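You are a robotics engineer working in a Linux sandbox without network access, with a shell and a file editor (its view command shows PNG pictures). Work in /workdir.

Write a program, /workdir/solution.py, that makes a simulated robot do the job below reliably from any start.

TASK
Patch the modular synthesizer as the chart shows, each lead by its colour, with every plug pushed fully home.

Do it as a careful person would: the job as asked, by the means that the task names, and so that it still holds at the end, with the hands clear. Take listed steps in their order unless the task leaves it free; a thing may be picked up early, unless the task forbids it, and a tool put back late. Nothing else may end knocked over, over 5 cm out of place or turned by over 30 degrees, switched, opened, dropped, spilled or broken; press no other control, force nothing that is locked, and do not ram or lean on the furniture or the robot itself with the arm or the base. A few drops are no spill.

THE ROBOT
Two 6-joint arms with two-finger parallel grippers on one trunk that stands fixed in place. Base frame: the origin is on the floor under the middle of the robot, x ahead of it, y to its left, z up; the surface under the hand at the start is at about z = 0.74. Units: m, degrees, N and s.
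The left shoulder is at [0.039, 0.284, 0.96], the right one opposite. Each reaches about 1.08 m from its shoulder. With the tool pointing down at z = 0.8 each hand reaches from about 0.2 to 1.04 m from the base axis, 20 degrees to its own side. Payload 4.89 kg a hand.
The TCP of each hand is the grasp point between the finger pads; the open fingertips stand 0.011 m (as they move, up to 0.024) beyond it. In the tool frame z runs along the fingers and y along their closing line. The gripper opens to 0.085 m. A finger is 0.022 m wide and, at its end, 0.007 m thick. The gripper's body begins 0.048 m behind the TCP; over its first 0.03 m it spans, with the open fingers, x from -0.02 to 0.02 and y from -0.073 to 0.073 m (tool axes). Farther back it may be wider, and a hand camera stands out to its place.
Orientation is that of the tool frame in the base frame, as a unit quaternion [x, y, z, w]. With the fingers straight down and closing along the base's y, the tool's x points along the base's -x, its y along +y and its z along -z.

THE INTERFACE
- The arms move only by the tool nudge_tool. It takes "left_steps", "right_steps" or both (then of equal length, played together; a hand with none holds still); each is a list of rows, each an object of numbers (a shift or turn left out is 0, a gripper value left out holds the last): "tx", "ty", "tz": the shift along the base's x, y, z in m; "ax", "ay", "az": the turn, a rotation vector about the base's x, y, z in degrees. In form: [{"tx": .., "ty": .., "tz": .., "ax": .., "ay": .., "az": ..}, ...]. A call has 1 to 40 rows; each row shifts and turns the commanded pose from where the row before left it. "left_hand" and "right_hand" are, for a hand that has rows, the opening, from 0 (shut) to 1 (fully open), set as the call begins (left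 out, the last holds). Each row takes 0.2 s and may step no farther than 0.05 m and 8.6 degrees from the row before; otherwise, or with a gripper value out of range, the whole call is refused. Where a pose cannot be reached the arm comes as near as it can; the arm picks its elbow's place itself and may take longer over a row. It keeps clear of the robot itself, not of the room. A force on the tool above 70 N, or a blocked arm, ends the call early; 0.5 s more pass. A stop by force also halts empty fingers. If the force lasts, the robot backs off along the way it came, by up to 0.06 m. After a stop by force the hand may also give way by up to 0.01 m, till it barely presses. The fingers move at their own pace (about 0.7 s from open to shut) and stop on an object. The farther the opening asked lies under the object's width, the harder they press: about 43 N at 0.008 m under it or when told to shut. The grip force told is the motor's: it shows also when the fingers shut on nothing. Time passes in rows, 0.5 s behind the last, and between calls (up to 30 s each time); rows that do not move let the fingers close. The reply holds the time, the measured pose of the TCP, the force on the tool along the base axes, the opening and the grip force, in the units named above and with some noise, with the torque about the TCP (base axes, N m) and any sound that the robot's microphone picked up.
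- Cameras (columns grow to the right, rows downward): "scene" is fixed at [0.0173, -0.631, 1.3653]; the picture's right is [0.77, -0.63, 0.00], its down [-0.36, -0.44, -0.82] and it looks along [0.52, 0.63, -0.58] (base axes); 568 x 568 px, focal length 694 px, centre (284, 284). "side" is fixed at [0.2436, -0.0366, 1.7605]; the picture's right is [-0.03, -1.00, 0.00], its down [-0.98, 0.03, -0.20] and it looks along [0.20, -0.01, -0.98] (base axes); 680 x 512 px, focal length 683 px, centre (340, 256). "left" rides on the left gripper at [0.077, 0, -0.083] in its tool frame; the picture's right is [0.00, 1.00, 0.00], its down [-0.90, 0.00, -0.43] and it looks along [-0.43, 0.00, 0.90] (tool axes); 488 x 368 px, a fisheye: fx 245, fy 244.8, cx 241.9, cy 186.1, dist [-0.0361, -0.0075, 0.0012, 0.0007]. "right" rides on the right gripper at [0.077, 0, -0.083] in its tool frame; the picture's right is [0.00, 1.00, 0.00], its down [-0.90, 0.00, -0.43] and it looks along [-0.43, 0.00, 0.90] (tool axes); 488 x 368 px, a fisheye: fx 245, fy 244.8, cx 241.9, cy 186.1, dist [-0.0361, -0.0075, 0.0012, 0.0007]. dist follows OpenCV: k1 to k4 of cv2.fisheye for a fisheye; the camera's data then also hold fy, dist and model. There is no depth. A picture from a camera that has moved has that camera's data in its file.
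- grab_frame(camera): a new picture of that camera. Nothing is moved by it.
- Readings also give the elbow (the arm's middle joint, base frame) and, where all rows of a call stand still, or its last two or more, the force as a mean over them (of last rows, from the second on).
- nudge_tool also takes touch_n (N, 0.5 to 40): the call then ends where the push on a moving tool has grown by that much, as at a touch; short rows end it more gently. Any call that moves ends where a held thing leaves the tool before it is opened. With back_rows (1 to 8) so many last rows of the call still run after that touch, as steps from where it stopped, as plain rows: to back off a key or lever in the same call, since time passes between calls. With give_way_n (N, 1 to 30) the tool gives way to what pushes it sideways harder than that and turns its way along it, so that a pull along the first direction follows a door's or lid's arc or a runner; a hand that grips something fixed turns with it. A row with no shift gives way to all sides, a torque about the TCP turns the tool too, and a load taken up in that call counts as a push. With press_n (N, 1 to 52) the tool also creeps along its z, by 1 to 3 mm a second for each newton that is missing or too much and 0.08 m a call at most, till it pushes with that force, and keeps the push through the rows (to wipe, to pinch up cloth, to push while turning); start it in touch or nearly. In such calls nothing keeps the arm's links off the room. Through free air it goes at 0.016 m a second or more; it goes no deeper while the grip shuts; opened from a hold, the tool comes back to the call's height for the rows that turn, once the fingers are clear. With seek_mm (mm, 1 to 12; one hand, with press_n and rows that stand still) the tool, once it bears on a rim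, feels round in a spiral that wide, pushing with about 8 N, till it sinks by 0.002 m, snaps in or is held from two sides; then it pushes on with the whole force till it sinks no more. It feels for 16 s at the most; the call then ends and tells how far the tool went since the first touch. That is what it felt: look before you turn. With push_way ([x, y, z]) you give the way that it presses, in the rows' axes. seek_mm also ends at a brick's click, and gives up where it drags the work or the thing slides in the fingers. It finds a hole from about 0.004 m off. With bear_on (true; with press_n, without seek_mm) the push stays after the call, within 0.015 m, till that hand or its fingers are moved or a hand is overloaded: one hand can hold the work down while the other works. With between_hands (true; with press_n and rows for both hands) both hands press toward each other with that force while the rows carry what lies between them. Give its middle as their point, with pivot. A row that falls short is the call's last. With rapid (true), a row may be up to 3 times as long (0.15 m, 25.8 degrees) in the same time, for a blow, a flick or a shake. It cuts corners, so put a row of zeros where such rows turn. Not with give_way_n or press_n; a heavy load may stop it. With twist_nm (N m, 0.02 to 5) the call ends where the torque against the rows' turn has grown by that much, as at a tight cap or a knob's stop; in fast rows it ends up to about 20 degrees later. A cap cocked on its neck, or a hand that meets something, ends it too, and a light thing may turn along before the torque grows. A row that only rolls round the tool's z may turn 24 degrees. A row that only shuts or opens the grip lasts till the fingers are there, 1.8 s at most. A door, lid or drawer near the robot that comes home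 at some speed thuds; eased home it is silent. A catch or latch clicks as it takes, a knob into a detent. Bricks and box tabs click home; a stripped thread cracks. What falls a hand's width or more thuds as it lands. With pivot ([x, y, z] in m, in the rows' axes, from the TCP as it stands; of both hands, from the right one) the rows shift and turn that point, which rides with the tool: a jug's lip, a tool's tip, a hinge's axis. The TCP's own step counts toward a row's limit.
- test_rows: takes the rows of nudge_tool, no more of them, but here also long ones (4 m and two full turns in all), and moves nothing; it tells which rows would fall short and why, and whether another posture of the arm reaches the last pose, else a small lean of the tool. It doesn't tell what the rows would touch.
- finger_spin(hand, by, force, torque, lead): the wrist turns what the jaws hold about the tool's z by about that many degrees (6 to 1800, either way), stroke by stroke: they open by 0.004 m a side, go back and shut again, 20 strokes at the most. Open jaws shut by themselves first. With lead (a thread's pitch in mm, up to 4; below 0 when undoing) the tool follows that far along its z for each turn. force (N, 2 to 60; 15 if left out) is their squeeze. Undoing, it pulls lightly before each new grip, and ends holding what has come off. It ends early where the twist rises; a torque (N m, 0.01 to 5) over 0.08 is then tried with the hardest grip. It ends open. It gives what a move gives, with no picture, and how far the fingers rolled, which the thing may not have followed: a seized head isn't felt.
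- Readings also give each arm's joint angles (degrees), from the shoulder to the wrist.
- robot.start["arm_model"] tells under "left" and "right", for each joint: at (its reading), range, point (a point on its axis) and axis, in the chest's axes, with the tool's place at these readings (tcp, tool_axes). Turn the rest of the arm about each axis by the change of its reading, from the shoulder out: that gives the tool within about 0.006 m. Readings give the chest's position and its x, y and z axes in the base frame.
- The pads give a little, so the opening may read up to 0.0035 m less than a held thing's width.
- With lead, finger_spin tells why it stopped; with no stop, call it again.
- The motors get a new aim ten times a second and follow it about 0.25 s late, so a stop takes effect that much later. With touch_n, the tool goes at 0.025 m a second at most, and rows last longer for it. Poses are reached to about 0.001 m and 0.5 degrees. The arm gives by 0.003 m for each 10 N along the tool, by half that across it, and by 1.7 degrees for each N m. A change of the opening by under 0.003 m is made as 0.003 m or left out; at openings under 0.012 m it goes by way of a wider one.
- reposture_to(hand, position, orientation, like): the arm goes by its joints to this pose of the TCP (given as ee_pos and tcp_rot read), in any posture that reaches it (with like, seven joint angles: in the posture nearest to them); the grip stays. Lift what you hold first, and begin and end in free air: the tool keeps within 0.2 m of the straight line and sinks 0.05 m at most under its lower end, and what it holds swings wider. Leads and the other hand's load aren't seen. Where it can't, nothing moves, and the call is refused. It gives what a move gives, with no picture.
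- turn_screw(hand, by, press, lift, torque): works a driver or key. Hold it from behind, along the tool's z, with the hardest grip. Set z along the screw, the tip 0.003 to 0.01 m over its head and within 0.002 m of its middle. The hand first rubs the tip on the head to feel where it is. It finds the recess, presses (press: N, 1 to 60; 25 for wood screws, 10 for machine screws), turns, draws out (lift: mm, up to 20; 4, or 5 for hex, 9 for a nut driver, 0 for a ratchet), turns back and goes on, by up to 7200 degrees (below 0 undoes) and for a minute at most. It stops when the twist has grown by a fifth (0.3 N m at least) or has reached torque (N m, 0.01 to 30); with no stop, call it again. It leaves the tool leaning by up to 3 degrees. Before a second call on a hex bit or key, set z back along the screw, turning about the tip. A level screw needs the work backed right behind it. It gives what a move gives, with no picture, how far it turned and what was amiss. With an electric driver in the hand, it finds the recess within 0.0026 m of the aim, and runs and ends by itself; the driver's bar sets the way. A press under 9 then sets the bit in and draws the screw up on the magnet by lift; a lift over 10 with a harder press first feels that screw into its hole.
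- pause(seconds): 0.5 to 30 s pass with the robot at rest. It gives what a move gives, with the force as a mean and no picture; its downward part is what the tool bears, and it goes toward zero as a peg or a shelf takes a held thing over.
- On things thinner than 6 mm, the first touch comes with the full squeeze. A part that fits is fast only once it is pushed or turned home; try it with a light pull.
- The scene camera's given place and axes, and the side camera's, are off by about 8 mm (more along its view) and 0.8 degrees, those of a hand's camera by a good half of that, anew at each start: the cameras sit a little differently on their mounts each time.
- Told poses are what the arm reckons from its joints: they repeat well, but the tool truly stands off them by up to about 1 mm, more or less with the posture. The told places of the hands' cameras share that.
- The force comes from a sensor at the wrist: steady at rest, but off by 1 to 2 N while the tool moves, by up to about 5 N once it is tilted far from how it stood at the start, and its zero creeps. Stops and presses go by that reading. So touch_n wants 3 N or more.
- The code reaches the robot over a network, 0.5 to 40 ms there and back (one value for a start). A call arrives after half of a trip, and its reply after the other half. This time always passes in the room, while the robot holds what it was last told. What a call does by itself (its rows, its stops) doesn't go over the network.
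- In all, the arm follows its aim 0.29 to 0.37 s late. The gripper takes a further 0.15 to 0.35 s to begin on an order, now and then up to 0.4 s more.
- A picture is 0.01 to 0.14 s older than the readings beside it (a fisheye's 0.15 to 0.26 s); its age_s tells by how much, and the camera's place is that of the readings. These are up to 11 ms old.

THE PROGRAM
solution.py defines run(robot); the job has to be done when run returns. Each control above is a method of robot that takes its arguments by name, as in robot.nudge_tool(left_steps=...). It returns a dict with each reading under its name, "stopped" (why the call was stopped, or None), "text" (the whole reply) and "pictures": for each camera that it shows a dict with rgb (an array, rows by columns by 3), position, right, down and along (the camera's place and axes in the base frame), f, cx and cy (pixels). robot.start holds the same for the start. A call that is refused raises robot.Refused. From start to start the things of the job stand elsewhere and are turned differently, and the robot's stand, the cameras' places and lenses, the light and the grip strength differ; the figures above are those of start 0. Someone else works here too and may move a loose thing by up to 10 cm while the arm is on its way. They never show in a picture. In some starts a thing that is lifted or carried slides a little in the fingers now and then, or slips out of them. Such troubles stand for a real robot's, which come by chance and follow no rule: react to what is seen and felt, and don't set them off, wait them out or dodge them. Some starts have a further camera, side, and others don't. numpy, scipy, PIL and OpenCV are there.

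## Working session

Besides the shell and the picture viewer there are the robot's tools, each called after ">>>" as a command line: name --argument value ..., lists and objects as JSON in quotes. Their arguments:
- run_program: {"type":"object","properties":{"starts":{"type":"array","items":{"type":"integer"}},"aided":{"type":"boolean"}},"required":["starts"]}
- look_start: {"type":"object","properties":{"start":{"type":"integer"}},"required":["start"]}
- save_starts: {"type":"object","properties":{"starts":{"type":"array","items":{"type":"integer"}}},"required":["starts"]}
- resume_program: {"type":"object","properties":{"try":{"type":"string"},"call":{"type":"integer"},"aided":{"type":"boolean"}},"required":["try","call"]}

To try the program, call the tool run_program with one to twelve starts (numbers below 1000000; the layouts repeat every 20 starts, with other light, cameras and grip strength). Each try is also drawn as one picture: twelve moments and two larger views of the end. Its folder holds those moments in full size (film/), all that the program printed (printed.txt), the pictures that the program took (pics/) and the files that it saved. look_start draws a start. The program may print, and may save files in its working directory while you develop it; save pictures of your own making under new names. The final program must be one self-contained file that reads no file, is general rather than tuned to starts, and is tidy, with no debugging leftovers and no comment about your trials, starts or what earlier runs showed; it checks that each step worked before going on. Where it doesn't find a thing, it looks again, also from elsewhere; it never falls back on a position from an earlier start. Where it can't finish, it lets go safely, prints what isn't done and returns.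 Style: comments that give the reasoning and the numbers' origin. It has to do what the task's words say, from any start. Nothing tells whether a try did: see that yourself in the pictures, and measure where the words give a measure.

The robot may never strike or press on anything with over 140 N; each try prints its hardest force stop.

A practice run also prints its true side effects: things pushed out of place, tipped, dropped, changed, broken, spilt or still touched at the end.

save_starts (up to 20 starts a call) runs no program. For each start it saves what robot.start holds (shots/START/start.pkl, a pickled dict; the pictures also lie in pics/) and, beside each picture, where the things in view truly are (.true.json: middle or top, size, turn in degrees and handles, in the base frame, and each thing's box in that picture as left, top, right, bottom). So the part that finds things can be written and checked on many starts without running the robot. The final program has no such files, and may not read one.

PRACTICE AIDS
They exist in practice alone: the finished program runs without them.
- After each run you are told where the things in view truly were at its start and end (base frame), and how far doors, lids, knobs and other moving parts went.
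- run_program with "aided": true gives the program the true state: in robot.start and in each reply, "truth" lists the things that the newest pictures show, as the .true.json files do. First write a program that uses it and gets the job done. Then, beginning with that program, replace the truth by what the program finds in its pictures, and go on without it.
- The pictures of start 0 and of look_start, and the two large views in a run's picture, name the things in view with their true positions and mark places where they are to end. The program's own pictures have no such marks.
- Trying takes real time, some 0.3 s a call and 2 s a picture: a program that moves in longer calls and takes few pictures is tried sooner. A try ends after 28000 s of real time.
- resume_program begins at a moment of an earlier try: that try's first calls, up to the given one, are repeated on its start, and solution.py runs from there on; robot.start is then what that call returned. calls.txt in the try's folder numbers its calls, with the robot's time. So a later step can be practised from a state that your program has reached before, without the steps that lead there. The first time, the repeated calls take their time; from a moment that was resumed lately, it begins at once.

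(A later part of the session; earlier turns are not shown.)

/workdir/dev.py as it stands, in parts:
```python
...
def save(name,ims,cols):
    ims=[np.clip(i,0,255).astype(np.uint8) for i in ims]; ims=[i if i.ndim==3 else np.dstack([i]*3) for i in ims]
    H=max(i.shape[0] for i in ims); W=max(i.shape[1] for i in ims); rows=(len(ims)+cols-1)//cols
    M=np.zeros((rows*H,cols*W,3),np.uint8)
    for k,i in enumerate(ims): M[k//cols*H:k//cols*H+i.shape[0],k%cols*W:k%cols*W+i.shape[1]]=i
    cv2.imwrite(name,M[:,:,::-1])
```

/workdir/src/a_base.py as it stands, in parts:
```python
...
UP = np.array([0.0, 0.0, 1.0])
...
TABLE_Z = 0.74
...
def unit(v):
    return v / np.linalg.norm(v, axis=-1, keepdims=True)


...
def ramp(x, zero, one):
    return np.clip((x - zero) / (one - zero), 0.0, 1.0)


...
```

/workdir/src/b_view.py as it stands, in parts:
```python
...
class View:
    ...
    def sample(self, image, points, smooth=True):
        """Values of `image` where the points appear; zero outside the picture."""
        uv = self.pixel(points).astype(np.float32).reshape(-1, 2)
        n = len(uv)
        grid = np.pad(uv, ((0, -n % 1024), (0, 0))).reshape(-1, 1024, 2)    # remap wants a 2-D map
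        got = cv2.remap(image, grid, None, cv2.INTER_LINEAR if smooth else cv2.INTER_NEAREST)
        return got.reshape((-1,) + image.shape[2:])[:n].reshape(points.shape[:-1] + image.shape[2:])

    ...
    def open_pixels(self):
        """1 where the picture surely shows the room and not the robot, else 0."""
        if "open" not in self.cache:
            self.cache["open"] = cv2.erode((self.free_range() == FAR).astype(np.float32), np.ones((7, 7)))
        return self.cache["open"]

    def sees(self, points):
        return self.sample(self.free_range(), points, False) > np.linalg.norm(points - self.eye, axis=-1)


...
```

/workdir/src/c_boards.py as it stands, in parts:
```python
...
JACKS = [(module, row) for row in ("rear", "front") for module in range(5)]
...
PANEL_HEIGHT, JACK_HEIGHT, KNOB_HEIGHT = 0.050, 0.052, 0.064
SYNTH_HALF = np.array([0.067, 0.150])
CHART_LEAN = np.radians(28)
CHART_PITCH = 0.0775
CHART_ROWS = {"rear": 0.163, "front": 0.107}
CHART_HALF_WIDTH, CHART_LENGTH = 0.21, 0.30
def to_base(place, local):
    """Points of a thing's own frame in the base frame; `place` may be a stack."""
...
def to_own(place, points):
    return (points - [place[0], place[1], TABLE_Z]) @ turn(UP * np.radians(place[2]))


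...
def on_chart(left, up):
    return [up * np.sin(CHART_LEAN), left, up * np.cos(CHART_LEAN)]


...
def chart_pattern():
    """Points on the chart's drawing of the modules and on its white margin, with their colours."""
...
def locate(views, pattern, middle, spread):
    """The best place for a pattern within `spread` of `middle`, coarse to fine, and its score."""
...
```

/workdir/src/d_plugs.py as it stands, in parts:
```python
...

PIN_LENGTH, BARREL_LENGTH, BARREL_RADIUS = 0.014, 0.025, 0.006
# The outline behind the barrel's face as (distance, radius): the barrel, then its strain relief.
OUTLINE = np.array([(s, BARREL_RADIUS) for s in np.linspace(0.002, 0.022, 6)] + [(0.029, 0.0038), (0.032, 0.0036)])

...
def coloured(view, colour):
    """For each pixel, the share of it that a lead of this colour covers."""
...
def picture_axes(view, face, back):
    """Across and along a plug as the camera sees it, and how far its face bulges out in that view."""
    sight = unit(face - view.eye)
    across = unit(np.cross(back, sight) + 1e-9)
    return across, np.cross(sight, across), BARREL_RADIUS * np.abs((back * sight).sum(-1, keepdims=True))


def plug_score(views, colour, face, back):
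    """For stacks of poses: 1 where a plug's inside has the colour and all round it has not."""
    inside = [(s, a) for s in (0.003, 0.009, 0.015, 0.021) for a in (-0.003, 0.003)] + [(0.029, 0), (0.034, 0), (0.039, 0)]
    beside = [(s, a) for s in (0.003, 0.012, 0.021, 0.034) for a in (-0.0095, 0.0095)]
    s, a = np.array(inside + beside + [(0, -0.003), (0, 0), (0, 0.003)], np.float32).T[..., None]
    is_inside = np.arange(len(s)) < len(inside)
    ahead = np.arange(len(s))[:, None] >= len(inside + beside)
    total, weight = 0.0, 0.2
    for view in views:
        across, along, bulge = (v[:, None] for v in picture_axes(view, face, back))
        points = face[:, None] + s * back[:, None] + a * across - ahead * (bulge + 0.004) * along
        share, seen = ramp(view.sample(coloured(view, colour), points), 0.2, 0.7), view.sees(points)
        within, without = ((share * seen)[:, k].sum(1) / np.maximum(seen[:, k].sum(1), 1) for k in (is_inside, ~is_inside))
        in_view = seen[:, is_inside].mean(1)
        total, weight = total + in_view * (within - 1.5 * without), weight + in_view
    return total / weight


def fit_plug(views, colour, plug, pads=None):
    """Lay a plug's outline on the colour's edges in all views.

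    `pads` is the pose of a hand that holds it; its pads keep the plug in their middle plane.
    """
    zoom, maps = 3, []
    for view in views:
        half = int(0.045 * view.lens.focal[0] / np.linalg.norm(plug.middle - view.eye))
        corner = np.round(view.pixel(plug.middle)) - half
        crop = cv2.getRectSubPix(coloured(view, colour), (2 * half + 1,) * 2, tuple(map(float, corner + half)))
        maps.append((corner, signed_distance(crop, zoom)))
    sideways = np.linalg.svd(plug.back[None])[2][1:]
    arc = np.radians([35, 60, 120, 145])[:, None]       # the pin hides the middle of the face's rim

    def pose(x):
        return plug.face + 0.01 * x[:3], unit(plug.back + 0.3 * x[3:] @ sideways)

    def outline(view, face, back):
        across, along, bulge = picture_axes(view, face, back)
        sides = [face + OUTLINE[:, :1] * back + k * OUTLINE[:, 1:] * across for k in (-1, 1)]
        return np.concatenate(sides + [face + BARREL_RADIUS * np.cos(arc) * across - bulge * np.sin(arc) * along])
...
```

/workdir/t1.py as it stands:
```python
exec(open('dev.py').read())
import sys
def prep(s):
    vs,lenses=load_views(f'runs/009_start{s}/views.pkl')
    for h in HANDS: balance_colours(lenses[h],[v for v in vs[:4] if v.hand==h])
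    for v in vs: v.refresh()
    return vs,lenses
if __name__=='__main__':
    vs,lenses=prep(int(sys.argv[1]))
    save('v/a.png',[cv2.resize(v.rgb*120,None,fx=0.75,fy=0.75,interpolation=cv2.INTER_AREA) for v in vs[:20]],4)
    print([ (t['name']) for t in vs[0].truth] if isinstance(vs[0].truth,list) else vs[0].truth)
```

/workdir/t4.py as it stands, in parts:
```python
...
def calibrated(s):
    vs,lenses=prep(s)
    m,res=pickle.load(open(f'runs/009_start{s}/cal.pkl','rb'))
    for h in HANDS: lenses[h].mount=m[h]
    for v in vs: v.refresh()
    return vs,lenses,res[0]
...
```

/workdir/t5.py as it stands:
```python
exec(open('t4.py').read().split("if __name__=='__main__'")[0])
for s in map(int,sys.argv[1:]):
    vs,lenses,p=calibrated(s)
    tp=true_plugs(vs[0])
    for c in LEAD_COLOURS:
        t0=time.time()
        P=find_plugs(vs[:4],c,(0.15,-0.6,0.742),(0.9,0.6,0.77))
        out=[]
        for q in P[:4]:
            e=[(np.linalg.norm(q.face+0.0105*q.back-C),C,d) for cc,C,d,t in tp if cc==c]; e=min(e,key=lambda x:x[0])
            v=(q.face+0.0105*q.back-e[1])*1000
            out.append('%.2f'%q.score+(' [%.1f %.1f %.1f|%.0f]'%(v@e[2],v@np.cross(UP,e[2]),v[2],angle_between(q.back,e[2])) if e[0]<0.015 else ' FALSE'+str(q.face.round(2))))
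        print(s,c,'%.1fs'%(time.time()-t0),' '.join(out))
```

View /workdir/v/a.png

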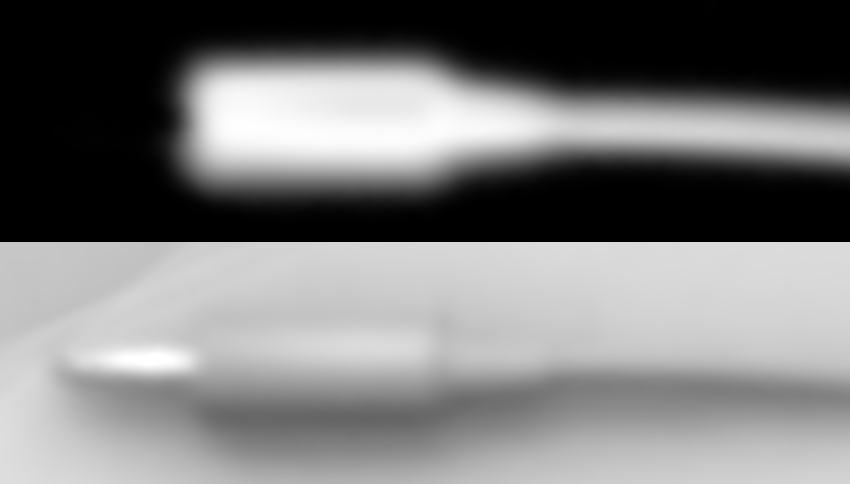

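```bash
cd /workdir; python3 - <<'EOF'
s=open('src/d_plugs.py').read()
s=s.replace("0.014, 0.025, 0.006","0.014, 0.024, 0.006")
s=s.replace("np.linspace(0.002, 0.022, 6)] + [(0.029, 0.0038), (0.032, 0.0036)])","np.linspace(0.003, 0.021, 5)] + [(0.029, 0.0038), (0.033, 0.0032)])")
s=s.replace("[35, 60, 120, 145]","[50, 62, 118, 130]")
a=s.index('def plug_score'); b=s.index('def fit_plug')
s=s[:a]+'''def plug_score(views, colour, face, back):
    """For stacks of poses: near 1 where all views show a blunt barrel, alone, with a thin tail."""
    parts = {"barrel": [(s, a) for s in (0.003, 0.009, 0.015, 0.021) for a in (-0.003, 0.003)],
             "tail": [(0.029, 0), (0.035, 0), (0.041, 0)],
             "beside": [(s, a) for s in (0.003, 0.012, 0.021) for a in (-0.0095, 0.0095)],
             "neck": [(0.039, -0.0045), (0.039, 0.0045)],
             "ahead": [(0, -0.003), (0, 0.003)]}
    s, a = np.concatenate(list(parts.values())).astype(np.float32).T[..., None]
    part = np.repeat(list(parts), [len(spots) for spots in parts.values()])
    filled, count = 0.0, 0.0
    for view in views:
        across, along, bulge = (v[:, None] for v in picture_axes(view, face, back))
        points = face[:, None] + s * back[:, None] + a * across - (part == "ahead")[:, None] * (bulge + 0.004) * along
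        share, seen = ramp(view.sample(coloured(view, colour), points), 0.2, 0.6), view.sees(points)
        filled, count = filled + share * seen, count + seen

    def share_of(name):
        return filled[:, part == name].sum(1) / (count[:, part == name].sum(1) + 0.1)

    # A bent cord may cover one side of the neck; only a thick thing covers both.
    neck = (filled / (count + 0.1))[:, part == "neck"].min(1)
    return (share_of("barrel") * (0.3 + 0.7 * share_of("tail"))
            * ramp(share_of("beside"), 0.6, 0) * (1 - neck) * (1 - 0.8 * share_of("ahead")))


'''+s[b:]
open('src/d_plugs.py','w').write(s)
EOF
python3 t6.py | head -1; python3 t5.py 0 1 2 5 6 7 9 10 11 15 | sed 's/ \[[^]]*|/ |/g' | cut -c1-110
```

```text
12 [ 0.7536 -0.5511 -0.4487  2.1024] [0.6479 0.4317 0.4102 2.0799] 28
0 red 1.8s 0.93 |6] 0.92 |5] 0.31 FALSE[0.72 0.04 0.76] 0.13 FALSE[0.75 0.01 0.74]
0 orange 1.5s 0.94 |9] 0.87 |11] 0.73 FALSE[ 0.2  -0.21  0.75] 0.40 FALSE[ 0.19 -0.19  0.75]
0 yellow 1.8s 0.87 |2] 0.86 |4] 0.40 FALSE[0.69 0.21 0.79] 0.27 FALSE[0.68 0.19 0.8 ]
0 green 1.4s 0.84 |9] 0.82 |9] 0.32 FALSE[0.71 0.11 0.77]
0 blue 1.4s 0.92 |2] 0.85 |2] 0.39 FALSE[ 0.31 -0.15  0.77] 0.32 FALSE[ 0.74 -0.06  0.75]
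1 red 1.9s 0.95 |2] 0.92 |1] 0.20 FALSE[ 0.65 -0.03  0.77] 0.19 FALSE[ 0.66 -0.07  0.77]
1 orange 1.8s 0.96 |5] 0.94 |3] 0.41 FALSE[ 0.64 -0.52  0.77] 0.23 FALSE[ 0.77 -0.21  0.73]
1 yellow 1.8s 0.86 |5] 0.86 |3] 0.42 FALSE[ 0.35 -0.55  0.76] 0.36 FALSE[ 0.34 -0.6   0.73]
1 green 1.7s 0.89 |2] 0.89 |0] 0.37 FALSE[0.47 0.47 0.8 ] 0.35 FALSE[0.65 0.05 0.76]
1 blue 1.1s 0.83 |6] 0.80 |6] 0.54 FALSE[ 0.65 -0.12  0.78] 0.23 FALSE[ 0.66 -0.12  0.77]
2 red 1.7s 0.91 |5] 0.86 |5] 0.35 FALSE[ 0.74 -0.02  0.79] 0.26 FALSE[ 0.76 -0.03  0.77]
2 orange 1.4s 0.93 |5] 0.92 |4] 0.28 FALSE[ 0.77 -0.22  0.75] 0.16 FALSE[ 0.75 -0.24  0.77]
2 yellow 1.4s 0.88 |3] 0.87 |2] 0.24 FALSE[0.76 0.14 0.78] 0.19 FALSE[0.77 0.14 0.77]
2 green 1.0s 0.76 |20] 0.69 |10] 0.35 |116] 0.27 FALSE[0.51 0.31 0.75]
2 blue 1.6s 0.79 |8] 0.78 |9] 0.45 FALSE[ 0.75 -0.16  0.78] 0.39 FALSE[ 0.77 -0.13  0.75]
5 red 1.7s 0.80 |3] 0.78 |2] 0.69 FALSE[0.3  0.31 0.77] 0.48 FALSE[0.65 0.04 0.77]
5 orange 1.6s 0.94 |5] 0.92 |13] 0.38 FALSE[ 0.65 -0.58  0.77] 0.36 FALSE[0.27 0.1  0.76]
5 yellow 1.3s 0.76 |4] 0.72 |3] 0.44 FALSE[0.39 0.42 0.78] 0.37 FALSE[0.29 0.2  0.78]
5 green 1.8s 0.81 |2] 0.78 |5] 0.29 FALSE[0.64 0.11 0.77] 0.17 FALSE[0.45 0.45 0.73]
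5 blue 1.6s 0.85 |4] 0.41 FALSE[ 0.64 -0.04  0.79] 0.22 FALSE[ 0.42 -0.16  0.78] 0.04 FALSE[ 0.67 -0.08  0.76]
6 red 1.2s 0.90 |3] 0.84 |3] 0.35 FALSE[0.76 0.03 0.75] 0.32 FALSE[0.77 0.01 0.74]
6 orange 1.1s 0.98 |8] 0.95 |8] 0.26 FALSE[ 0.74 -0.17  0.78] 0.14 FALSE[ 0.86 -0.13  0.73]
6 yellow 1.1s 0.86 |4] 0.86 |4] 0.54 FALSE[ 0.45 -0.58  0.77] 0.44 FALSE[ 0.45 -0.55  0.76]
6 green 1.5s 0.71 |6] 0.68 |10] 0.64 FALSE[0.77 0.11 0.73] 0.48 FALSE[0.55 0.46 0.75]
6 blue 1.6s 0.91 |4] 0.54 FALSE[ 0.78 -0.08  0.73] 0.49 |6] 0.41 FALSE[ 0.74 -0.09  0.78]
7 red 1.6s 0.92 |3] 0.92 |3] 0.21 FALSE[0.79 0.04 0.76] 0.20 FALSE[0.77 0.05 0.77]
7 orange 1.4s 0.98 |0] 0.98 |1] 0.34 FALSE[ 0.8  -0.14  0.74] 0.22 FALSE[ 0.77 -0.12  0.77]
7 yellow 1.2s 0.85 |5] 0.82 |3] 0.37 FALSE[0.76 0.21 0.79] 0.11 FALSE[0.76 0.18 0.79]
7 green 1.3s 0.68 |10] 0.64 |1] 0.45 FALSE[0.81 0.12 0.74] 0.35 FALSE[0.78 0.12 0.77]
7 blue 1.3s 0.80 |5] 0.78 |4] 0.38 FALSE[ 0.81 -0.07  0.73] 0.26 FALSE[ 0.8  -0.07  0.74]
9 red 1.2s 0.85 |16] 0.82 |10] 0.36 FALSE[0.83 0.03 0.75] 0.20 FALSE[ 0.8  -0.01  0.77]
9 orange 1.0s 0.90 |2] 0.89 |4] 0.27 FALSE[ 0.85 -0.17  0.73] 0.15 FALSE[ 0.81 -0.18  0.76]
9 yellow 1.2s 0.76 FALSE[ 0.45 -0.55  0.76] 0.74 |5] 0.73 |5] 0.29 FALSE[0.84 0.21 0.75]
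9 green 1.2s 0.79 |4] 0.68 |2] 0.49 FALSE[0.55 0.45 0.76]
9 blue 1.0s 0.93 |1] 0.85 |3] 0.30 FALSE[ 0.84 -0.09  0.74] 0.23 FALSE[ 0.82 -0.06  0.76]
10 red 1.9s 0.96 |1] 0.94 |2] 0.42 FALSE[0.72 0.06 0.78] 0.21 FALSE[0.39 0.15 0.77]
10 orange 1.5s 0.95 |1] 0.92 |2] 0.37 FALSE[ 0.67 -0.13  0.79] 0.30 FALSE[ 0.69 -0.08  0.78]
10 yellow 1.2s 0.86 |5] 0.82 |1] 0.37 FALSE[0.73 0.18 0.8 ] 0.14 FALSE[0.82 0.21 0.8 ]
10 green 1.5s 0.72 |4] 0.67 |0] 0.19 FALSE[ 0.43 -0.35  0.78]
10 blue 2.1s 0.75 |1] 0.72 |2] 0.36 FALSE[ 0.7  -0.05  0.78] 0.18 FALSE[ 0.71 -0.01  0.78]
11 red 1.8s 0.70 |4] 0.32 |76] 0.20 FALSE[0.78 0.03 0.78] 0.19 FALSE[0.78 0.08 0.78]
11 orange 1.0s 0.96 |0] 0.91 |1] 0.26 FALSE[ 0.74 -0.48  0.77] 0.18 FALSE[ 0.81 -0.13  0.78]
11 yellow 1.6s 0.75 |10] 0.75 |7] 0.65 FALSE[ 0.45 -0.5   0.76] 0.44 FALSE[0.47 0.52 0.74]
11 green 1.6s 0.91 |5] 0.86 |4] 0.69 FALSE[0.54 0.5  0.77] 0.51 FALSE[0.76 0.16 0.77]
11 blue 1.5s 0.95 |4] 0.95 |2] 0.34 FALSE[ 0.8  -0.05  0.78] 0.25 FALSE[ 0.81 -0.03  0.76]
15 red 1.2s 0.62 |9] 0.55 |15] 0.32 FALSE[0.89 0.19 0.75] 0.24 FALSE[0.89 0.16 0.75]
15 orange 1.1s 0.86 |2] 0.81 |1] 0.23 FALSE[ 0.8  -0.47  0.77] 0.14 FALSE[0.85 0.02 0.77]
15 yellow 1.2s 0.66 |3] 0.62 |4] 0.49 FALSE[ 0.5  -0.55  0.74] 0.27 FALSE[0.9  0.37 0.74]
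15 green 0.8s 0.63 |13] 0.56 |11] 0.40 FALSE[0.61 0.53 0.74] 0.20 FALSE[ 0.48 -0.2   0.76]
15 blue 1.0s 0.92 |2] 0.91 |3] 0.41 FALSE[0.88 0.1  0.75] 0.34 FALSE[0.9  0.09 0.73]
```

```bash
cd /workdir; cat > src/e_room.py <<'EOF'


# ------------------------------------------------------------ chart's reading

def read_chart(views, place):
    """{colour: its two jacks, left one first}, or None unless every drawn lead has two clear ends."""
    ring = [(0.0055 * np.cos(a), 0.0055 * np.sin(a)) for a in np.arange(8) * np.pi / 4]     # dots are 8.5 mm in radius
    shifts = np.arange(-0.010, 0.0101, 0.002)
    local = np.array([[[on_chart((2 - module) * CHART_PITCH + a + left, CHART_ROWS[row] + b + up) for a, b in ring]
                       for module, row in JACKS] for left in shifts for up in shifts])
    points = to_base(place, local)
    filled, count = 0.0, 0.1
    for view in views:
        seen = view.sees(points)
        filled = filled + np.stack([(seen * (view.sample(coloured(view, c), points) > 0.5)).sum(-1) for c in LEAD_COLOURS], -1)
        count = count + seen.sum(-1, keepdims=True)
    shares = filled / count
    shares = shares[shares.max(-1).sum(-1).argmax()]
    # A drawn cord that only crosses a jack covers under a third of the ring, a dot most of it.
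    if ((shares.max(-1) > 0.35) & (shares.max(-1) < 0.6)).any():
        return None
    ends = {c: sorted(jack for jack, share in zip(JACKS, column) if share >= 0.6) for c, column in zip(LEAD_COLOURS, shares.T)}
    patch = {colour: jacks for colour, jacks in ends.items() if jacks}
    return patch if patch and all(len(jacks) == 2 for jacks in patch.values()) else None


# ------------------------------------------------------------------ obstacles

CELL = 0.01
GRID_ORIGIN = np.array([0.0, -0.85, TABLE_Z])
GRID_SHAPE = (120, 171, 40)
CHART_DEPTH = 0.193


def bare(view):
    """1 where a pixel has the table's grey, in light or in shade."""
    if "bare" not in view.cache:
        _, saturation, value = cv2.split(cv2.cvtColor(cv2.GaussianBlur(view.rgb, (0, 0), 1.0), cv2.COLOR_RGB2HSV))
        grey = (saturation < 0.13) & (value > 0.5) & (value < 1.5)
        view.cache["bare"] = cv2.erode(grey.astype(np.float32), np.ones((3, 3))) * view.open_pixels()
    return view.cache["bare"]


def box_distance(points, lo, hi):
    outside = np.maximum(np.subtract(lo, points), np.subtract(points, hi))
    return np.linalg.norm(np.maximum(outside, 0), axis=-1) + np.minimum(outside.max(-1), 0)


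class Room:
    """What stands on the table: the synthesizer and chart by their sizes, the rest as carved from views.

    A point is free if some view shows bare table behind it; whatever is left counts as solid.
    """

    def __init__(self, views, synth, chart):
        self.synth = synth
        cells = GRID_ORIGIN + CELL * np.stack(np.indices(GRID_SHAPE[:2] + (1,)), -1)[:, :, 0]
        standing = ~self.seen_bare(views, cells)
        # The table is convex; what lies outside the hull of its bare part is floor.
        labels, _ = ndimage.label(ndimage.binary_closing(~standing, iterations=2))
        largest = np.argwhere(labels == np.bincount(labels.ravel())[1:].argmax() + 1)
        self.table = cv2.fillConvexPoly(np.zeros(GRID_SHAPE[:2], np.uint8), cv2.convexHull(largest[:, ::-1].astype(np.int32)), 1)
        standing &= ndimage.binary_erosion(self.table, iterations=2)
        own = to_own(synth, cells)
        standing &= (np.abs(own[..., :2]) > SYNTH_HALF + 0.012).any(-1)
        heights = np.zeros(GRID_SHAPE[:2])
        for level in np.arange(1, 26) * CELL:
            standing[standing] = ~self.seen_bare(views, cells[standing] + level * UP)
            heights[standing] = level
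        # Leads are under 2 cm. Taller things get 2 cm more, since a grey cap passes for table.
        heights = np.where(heights < 0.015, -1.0, heights + 0.02)
        back, left, _ = np.moveaxis(to_own(chart, cells), -1, 0)
        under_chart = (np.abs(left) < CHART_HALF_WIDTH + CELL) & (back > -CELL) & (back < CHART_DEPTH)
        heights[under_chart] = np.minimum((back + CELL) / np.tan(CHART_LEAN), CHART_LENGTH * np.cos(CHART_LEAN))[under_chart]
        self.heights = heights
        self.distance = (ndimage.distance_transform_edt(np.arange(GRID_SHAPE[2]) * CELL > heights[..., None]) - 0.5) * CELL

    @staticmethod
    def seen_bare(views, points):
        seen = np.zeros(points.shape[:-1], bool)
        for view in views if len(points) else ():
            seen |= view.sample(bare(view), points) > 0.9
        return seen

    def clearance(self, spheres):
        """For each sphere, the gap to the nearest thing."""
        centres = spheres[..., :3]
        own = to_own(self.synth, centres)
        gaps = [centres[..., 2] - TABLE_Z,
                box_distance(own, np.append(-SYNTH_HALF, 0), np.append(SYNTH_HALF, JACK_HEIGHT)),
                box_distance(own, [0.02, -SYNTH_HALF[1], 0], np.append(SYNTH_HALF, KNOB_HEIGHT)),
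                ndimage.map_coordinates(self.distance, np.moveaxis((centres - GRID_ORIGIN) / CELL, -1, 0), order=1, mode="nearest")]
        return np.minimum.reduce(gaps) - spheres[..., 3]
EOF
cat > t7.py <<'EOF'
exec(open('t4.py').read().split("if __name__=='__main__'")[0])
ims=[]
X,Y=np.meshgrid(np.arange(1.0,0.05,-0.003),np.arange(0.7,-0.7,-0.003),indexing='ij')
for s in map(int,sys.argv[1:]):
    vs,lenses,p=calibrated(s)
    t0=time.time()
    ch,sc=locate(vs[:4],chart_pattern(),(0.7,0,0),(0.2,0.36,40)); t1=time.time()
    print(s,ch,sc,read_chart(vs[:4]+vs[6:8]+vs[15:17],ch),t1-t0,time.time()-t1); t1=time.time()
    room=Room(vs[:4],p,ch); print(time.time()-t1)
    P=np.dstack([X,Y,X*0+0.745]); num=0;den=1e-6
    for v in vs[:4]:
        w=v.sample(v.open_pixels(),P)*(unit(v.eye-P)[...,2])**12; num=num+w[...,None]*v.sample(v.rgb,P); den=den+w[...,None]
    im=num/den*130
    idx=[np.round((X-GRID_ORIGIN[0])/CELL).astype(int),np.round((Y-GRID_ORIGIN[1])/CELL).astype(int)]
    H=room.heights[tuple(idx)]; T=room.table[tuple(idx)]
    hm=cv2.applyColorMap(np.clip(H/0.25*255,0,255).astype(np.uint8),cv2.COLORMAP_JET)[...,::-1].astype(float); hm[H<0]=im[H<0]; hm[T==0]*=0.5
    ims+=[im,hm]
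save('v/a.png',ims,4)
EOF
python3 t7.py 0 1 5 6 7 9 11 15
```

```text
0 [0.67   0.015  1.7778] 0.8107061386108398 {'red': [(1, 'rear'), (3, 'rear')], 'orange': [(3, 'front'), (4, 'front')], 'yellow': [(0, 'front'), (1, 'front')], 'green': [(0, 'rear'), (2, 'front')], 'blue': [(2, 'rear'), (4, 'rear')]} 1.3239169120788574 0.4743804931640625
0.149932861328125
1 [ 0.6117 -0.05    5.3333] 0.8358222842216492 {'red': [(1, 'rear'), (3, 'rear')], 'orange': [(3, 'front'), (4, 'front')], 'yellow': [(0, 'front'), (1, 'front')], 'green': [(0, 'rear'), (2, 'front')], 'blue': [(2, 'rear'), (4, 'rear')]} 1.246541976928711 0.4441089630126953
0.12131071090698242
5 [0.6083 0.0117 5.3333] 0.8186817169189453 {'red': [(1, 'rear'), (3, 'rear')], 'orange': [(3, 'front'), (4, 'front')], 'yellow': [(0, 'front'), (1, 'front')], 'green': [(0, 'rear'), (2, 'front')], 'blue': [(2, 'rear'), (4, 'rear')]} 1.2171461582183838 0.4367690086364746
0.11493897438049316
6 [0.6883 0.01   5.3333] 0.8029265999794006 {'red': [(1, 'rear'), (3, 'rear')], 'orange': [(3, 'front'), (4, 'front')], 'yellow': [(0, 'front'), (1, 'front')], 'green': [(0, 'rear'), (2, 'front')], 'blue': [(2, 'rear'), (4, 'rear')]} 1.224642038345337 0.43348217010498047
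0.11539649963378906
7 [ 0.7217  0.02   -0.8889] 0.7881019711494446 {'red': [(1, 'rear'), (3, 'rear')], 'orange': [(3, 'front'), (4, 'front')], 'yellow': [(0, 'front'), (1, 'front')], 'green': [(0, 'rear'), (2, 'front')], 'blue': [(2, 'rear'), (4, 'rear')]} 1.2176196575164795 0.44058847427368164
0.11917233467102051
9 [0.7483 0.0067 0.8889] 0.7812466621398926 {'red': [(1, 'rear'), (3, 'rear')], 'orange': [(3, 'front'), (4, 'front')], 'yellow': [(0, 'front'), (1, 'front')], 'green': [(0, 'rear'), (2, 'front')], 'blue': [(2, 'rear'), (4, 'rear')]} 1.231217384338379 0.4428889751434326
0.1168813705444336
11 [ 0.7367  0.0483 10.6667] 0.784862756729126 {'red': [(1, 'rear'), (3, 'rear')], 'orange': [(3, 'front'), (4, 'front')], 'yellow': [(0, 'front'), (1, 'front')], 'green': [(0, 'rear'), (2, 'front')], 'blue': [(2, 'rear'), (4, 'rear')]} 1.2208690643310547 0.4382772445678711
0.1356639862060547
15 [ 0.8017  0.1517 -0.8889] 0.7769320011138916 {'red': [(1, 'rear'), (3, 'rear')], 'orange': [(3, 'front'), (4, 'front')], 'yellow': [(0, 'front'), (1, 'front')], 'green': [(0, 'rear'), (2, 'front')], 'blue': [(2, 'rear'), (4, 'rear')]} 1.202080249786377 0.4250805377960205
0.13919281959533691
```

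View /workdir/v/a.png

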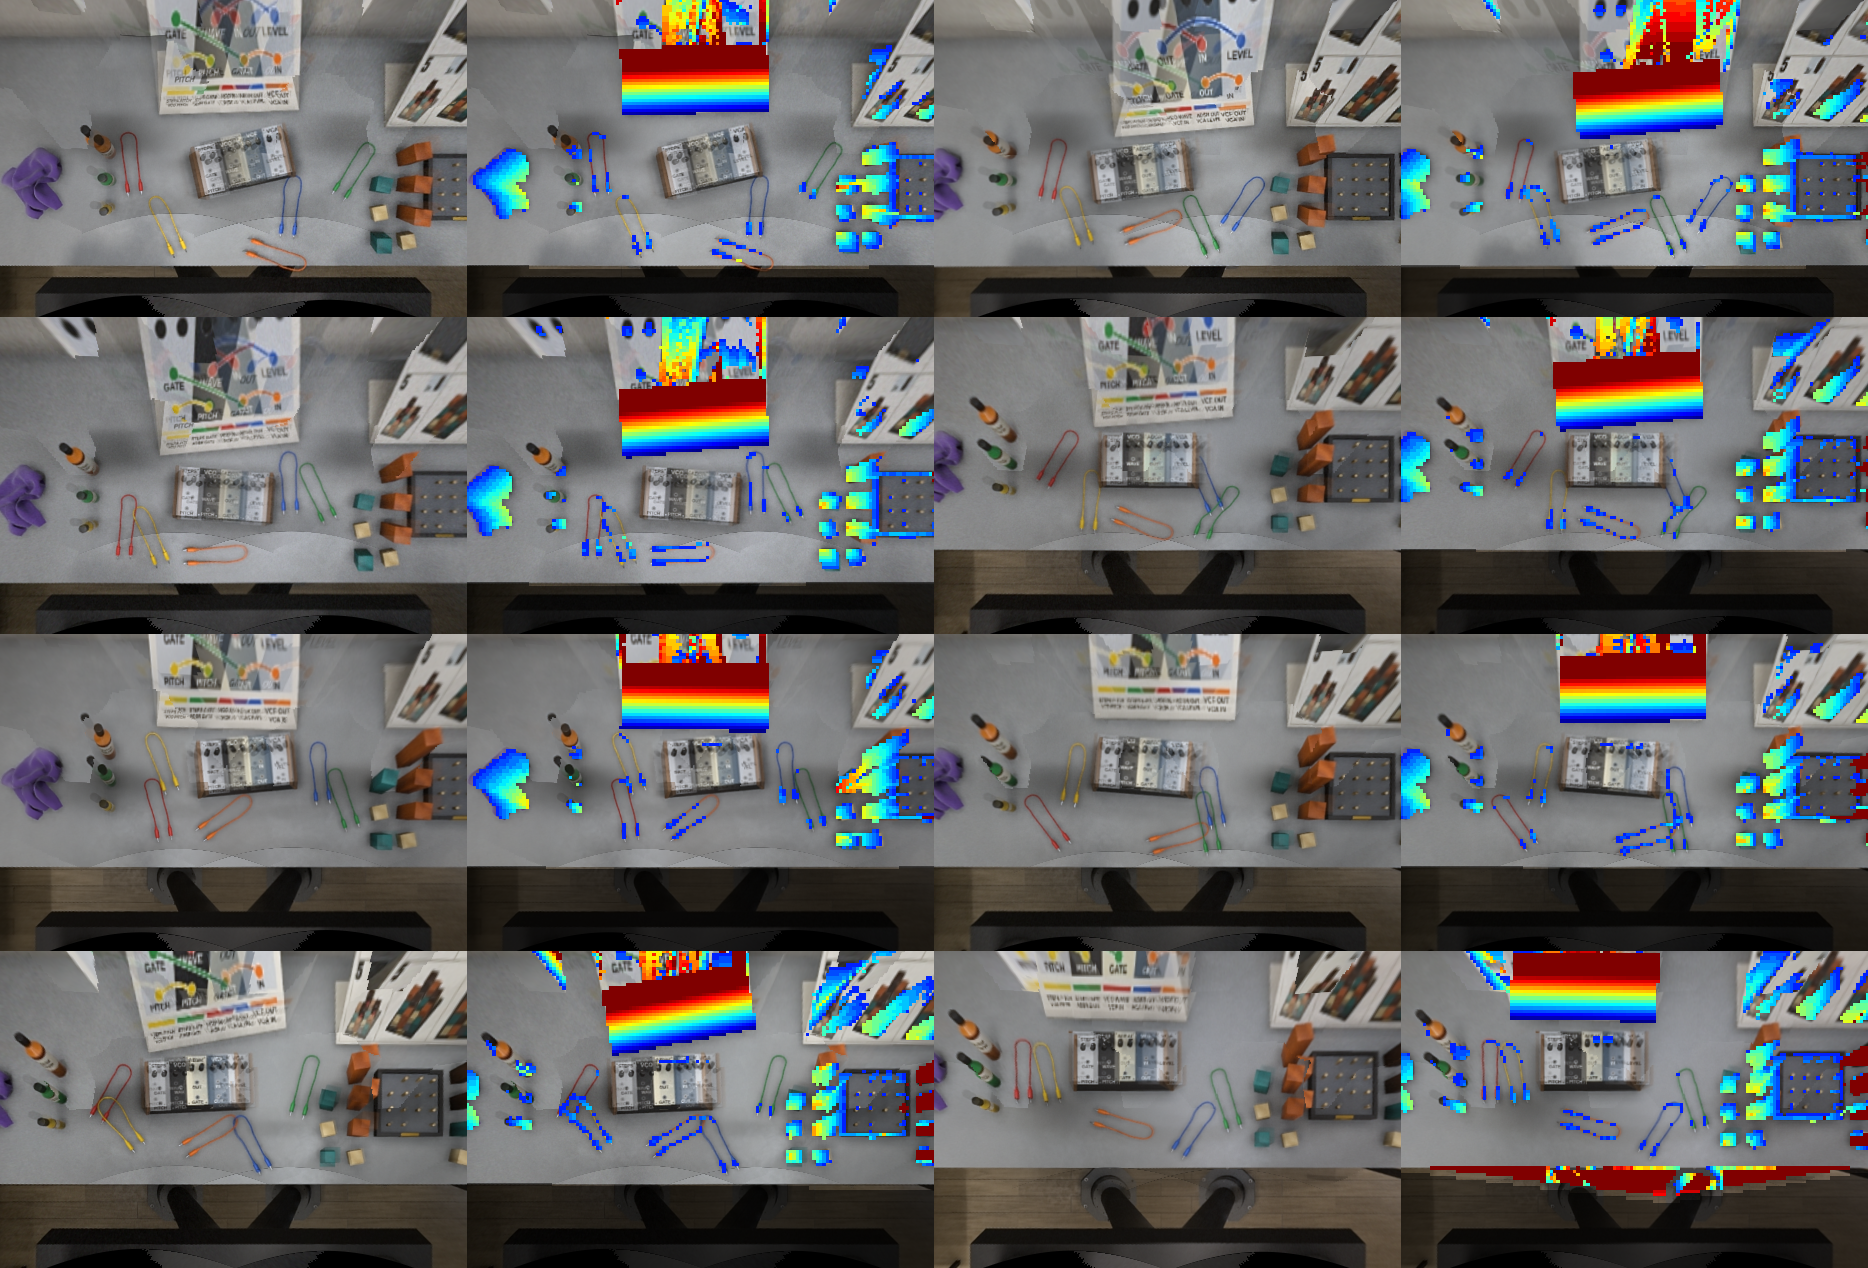

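```bash
cd /workdir; python3 - <<'EOF'
s=open('src/e_room.py').read()
a=s.index('def bare(view)'); b=s.index('def box_distance')
s=s[:a]+'''def bare(view):
    """1 where a pixel shows bare table: wide, smooth and grey, which a pale label or cap is not."""
    if "bare" not in view.cache:
        _, saturation, value = cv2.split(cv2.cvtColor(cv2.GaussianBlur(view.rgb, (0, 0), 1.2), cv2.COLOR_RGB2HSV))
        slope = np.hypot(*np.gradient(np.log(value + 0.1)))
        smooth = (saturation < 0.13) & (value > 0.35) & (slope < 0.03) & (view.open_pixels() > 0)
        labels, _ = ndimage.label(ndimage.binary_opening(smooth, iterations=1))
        wide = (np.bincount(labels.ravel()) > 2500)[labels] & (labels > 0)
        view.cache["bare"] = ndimage.binary_dilation(wide, iterations=2).astype(np.float32)
    return view.cache["bare"]


'''+s[b:]
s=s.replace('''        labels, _ = ndimage.label(ndimage.binary_closing(~standing, iterations=2))
        largest = np.argwhere(labels == np.bincount(labels.ravel())[1:].argmax() + 1)
        self.table = cv2.fillConvexPoly(np.zeros(GRID_SHAPE[:2], np.uint8), cv2.convexHull(largest[:, ::-1].astype(np.int32)), 1)
''','''        labels, _ = ndimage.label(~standing)
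        largest = np.argwhere(labels == np.bincount(labels.ravel())[1:].argmax() + 1)
        self.table = cv2.fillConvexPoly(np.zeros(GRID_SHAPE[:2], np.uint8), cv2.convexHull(largest[:, ::-1].astype(np.int32)), 1)
''')
s=s.replace("heights < 0.015, -1.0, heights + 0.02","heights < 0.025, -1.0, heights + 0.015")
open('src/e_room.py','w').write(s)
s=open('t7.py').read()
s=s.replace("Room(vs[:4],p,ch)","Room(vs[:4]+vs[10:12]+vs[19:21],p,ch)").replace("    ims+=[im,hm]","    ims+=[hm]+([np.where(bare(vs[k])[...,None]>0,[0,60,0],0)+vs[k].rgb*120 for k in (0,3)] if s in (0,11) else [])").replace("print(s,ch,sc,read_chart(vs[:4]+vs[6:8]+vs[15:17],ch),t1-t0,time.time()-t1); ","").replace("; print(time.time()-t1)","")
open('t7.py','w').write(s)
EOF
python3 t7.py 0 1 11 5 6 7 9 15
```

```text
(no output)
```

View /workdir/v/a.png

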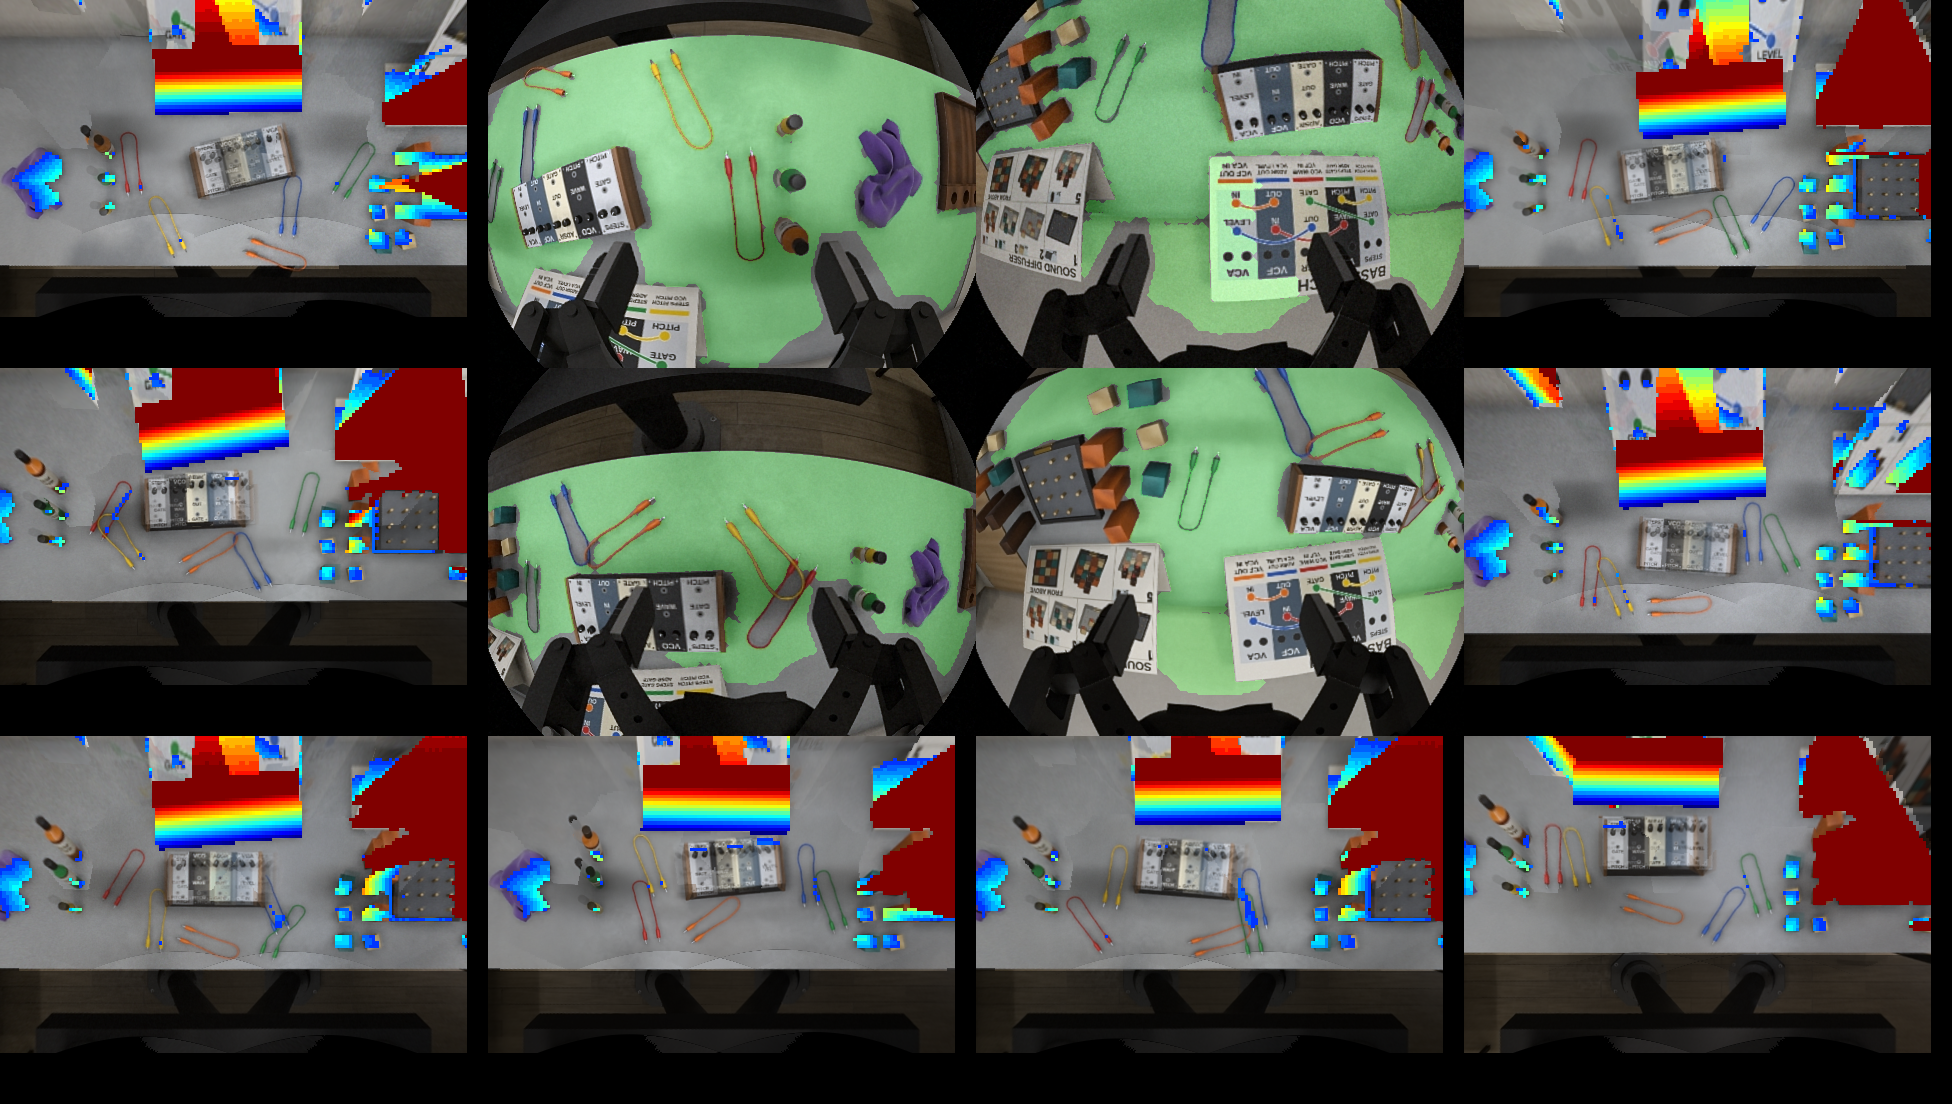

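```bash
cd /workdir; python3 - <<'EOF'
s=open('src/e_room.py').read()
a=s.index('        heights = np.zeros(GRID_SHAPE[:2])'); b=s.index('        back, left, _ =')
s=s[:a]+'''        levels = np.arange(1, 26) * CELL
        solid = ~self.seen_bare(views, cells[standing][:, None] + levels[:, None] * UP)
        # A thing reaches as high as its column is mostly solid: a label may pass for table.
        heights = np.zeros(GRID_SHAPE[:2])
        heights[standing] = (levels * solid * (np.cumsum(solid, 1) * CELL > 0.5 * levels)).max(1)
        # Leads are left out by their lowness; the rest grows by a cell for what carving nibbled off.
        heights = ndimage.maximum_filter(np.where(heights < 0.035, -1.0, heights + CELL), 3)
'''+s[b:]
s=s.replace("ndimage.binary_dilation(wide, iterations=2)","ndimage.binary_dilation(wide)")
s=s.replace("SYNTH_HALF + 0.012","SYNTH_HALF + 0.02")
open('src/e_room.py','w').write(s)
s=open('t7.py').read()
s=s.replace("if s in (0,11)","if s in (-1,)").replace("save('v/a.png',ims,4)","save('v/a.png',ims,3)")
open('t7.py','w').write(s)
EOF
python3 t7.py 0 1 11 5 6 7 9 15 2
```

```text
(no output)
```

View /workdir/v/a.png

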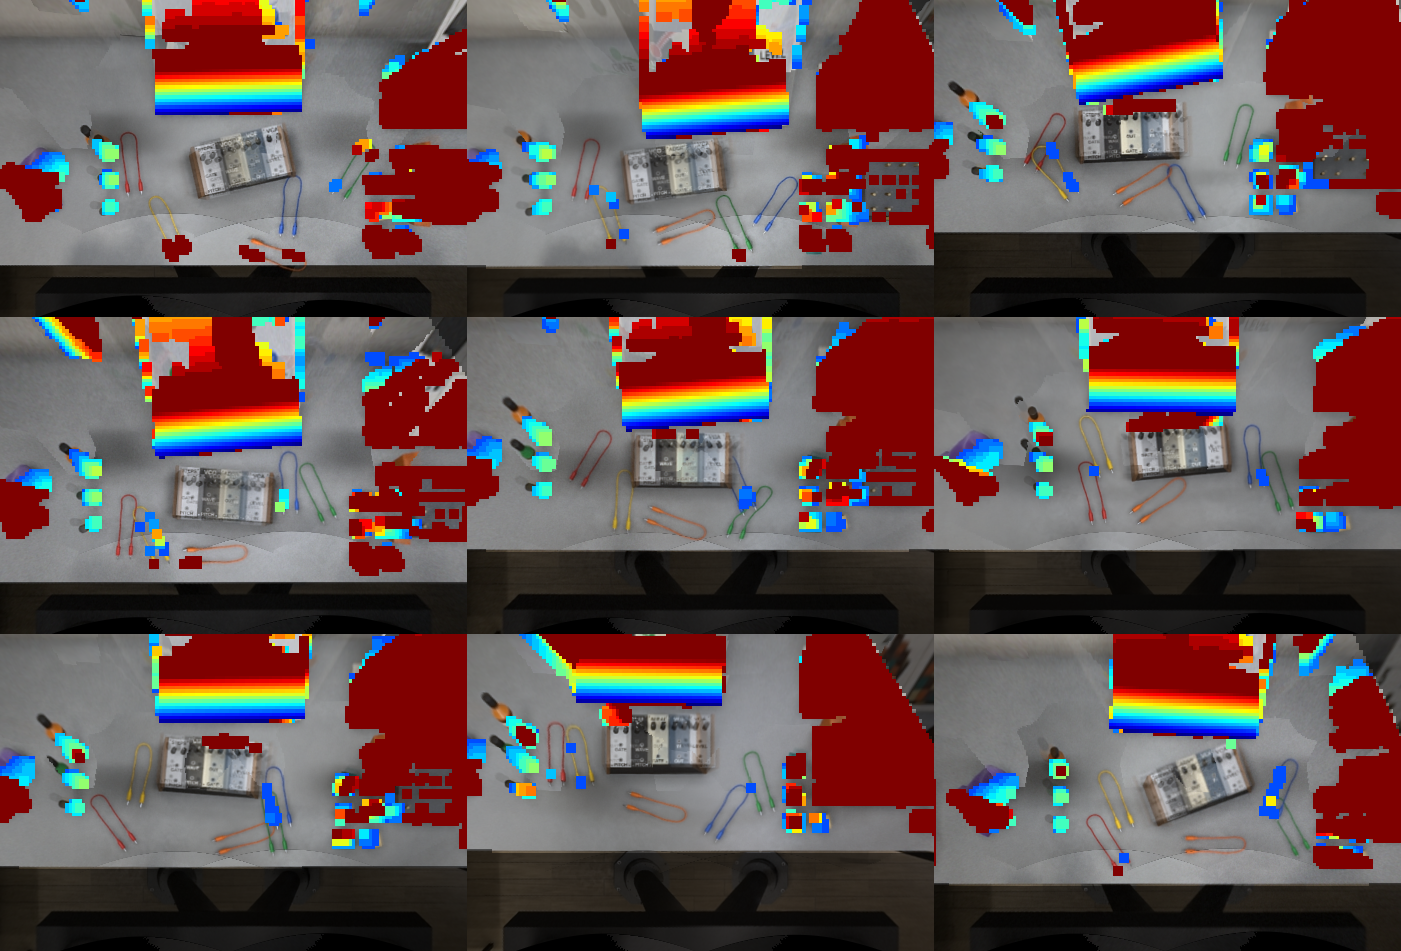

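```bash
cd /workdir; python3 - <<'EOF'
s=open('src/e_room.py').read()
a=s.index('class Room:'); b=s.index('        back, left, _ =')
s=s[:a]+'''class Room:
    """What stands on the table: the synthesizer and chart by their sizes, the rest as carved from views.

    A point is free if some view shows bare table behind it, and solid if every view that
    should show table behind it shows something else.
    """

    def __init__(self, views, synth, chart):
        self.synth = synth
        cells = GRID_ORIGIN + CELL * np.stack(np.indices(GRID_SHAPE[:2] + (1,)), -1)[:, :, 0]
        covered = ~np.any([view.sample(bare(view), cells) > 0.9 for view in views], axis=0)
        # The table is convex, so what lies outside the hull of its bare part is floor.
        labels, _ = ndimage.label(~covered)
        largest = np.argwhere(labels == np.bincount(labels.ravel())[1:].argmax() + 1)
        table = cv2.fillConvexPoly(np.zeros(GRID_SHAPE[:2], np.uint8), cv2.convexHull(largest[:, ::-1].astype(np.int32)), 1)
        self.table = table = cv2.erode(table, np.ones((3, 3)))
        covered &= (table > 0) & (np.abs(to_own(synth, cells)[..., :2]) > SYNTH_HALF + 0.02).any(-1)

        levels = np.arange(1, 26) * CELL
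        points, free, judged = cells[covered][:, None] + levels[:, None] * UP, False, False
        for view in views:
            behind = view.eye + (points - view.eye) * ((view.eye[2] - TABLE_Z) / np.maximum(view.eye[2] - points[..., 2:], 1e-3))
            on_table = ndimage.map_coordinates(table, np.moveaxis((behind - GRID_ORIGIN)[..., :2] / CELL, -1, 0), order=0) > 0
            judged |= on_table & (view.sample(view.open_pixels(), points) > 0.9)
            free |= view.sample(bare(view), points) > 0.9
        solid = judged & ~free
        # A column ends at its first gap of 3 cm: a pale label may cut a shorter one into a bottle.
        unbroken = np.logical_and.accumulate(ndimage.maximum_filter1d(solid, 3, origin=-1), axis=1)
        heights = np.zeros(GRID_SHAPE[:2])
        heights[covered] = (levels * solid * unbroken).max(1)
        # Leads are left out by their lowness; the rest grows by a cell for what carving nibbled off.
        heights = ndimage.maximum_filter(np.where(heights < 0.035, -1.0, heights + CELL), 3)
'''+s[b:]
a=s.index('    @staticmethod\n    def seen_bare'); b=s.index('    def clearance')
s=s[:a]+s[b:]
open('src/e_room.py','w').write(s)
EOF
python3 t7.py 0 1 11 5 6 7 9 15 2
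```

```text
(no output)
```

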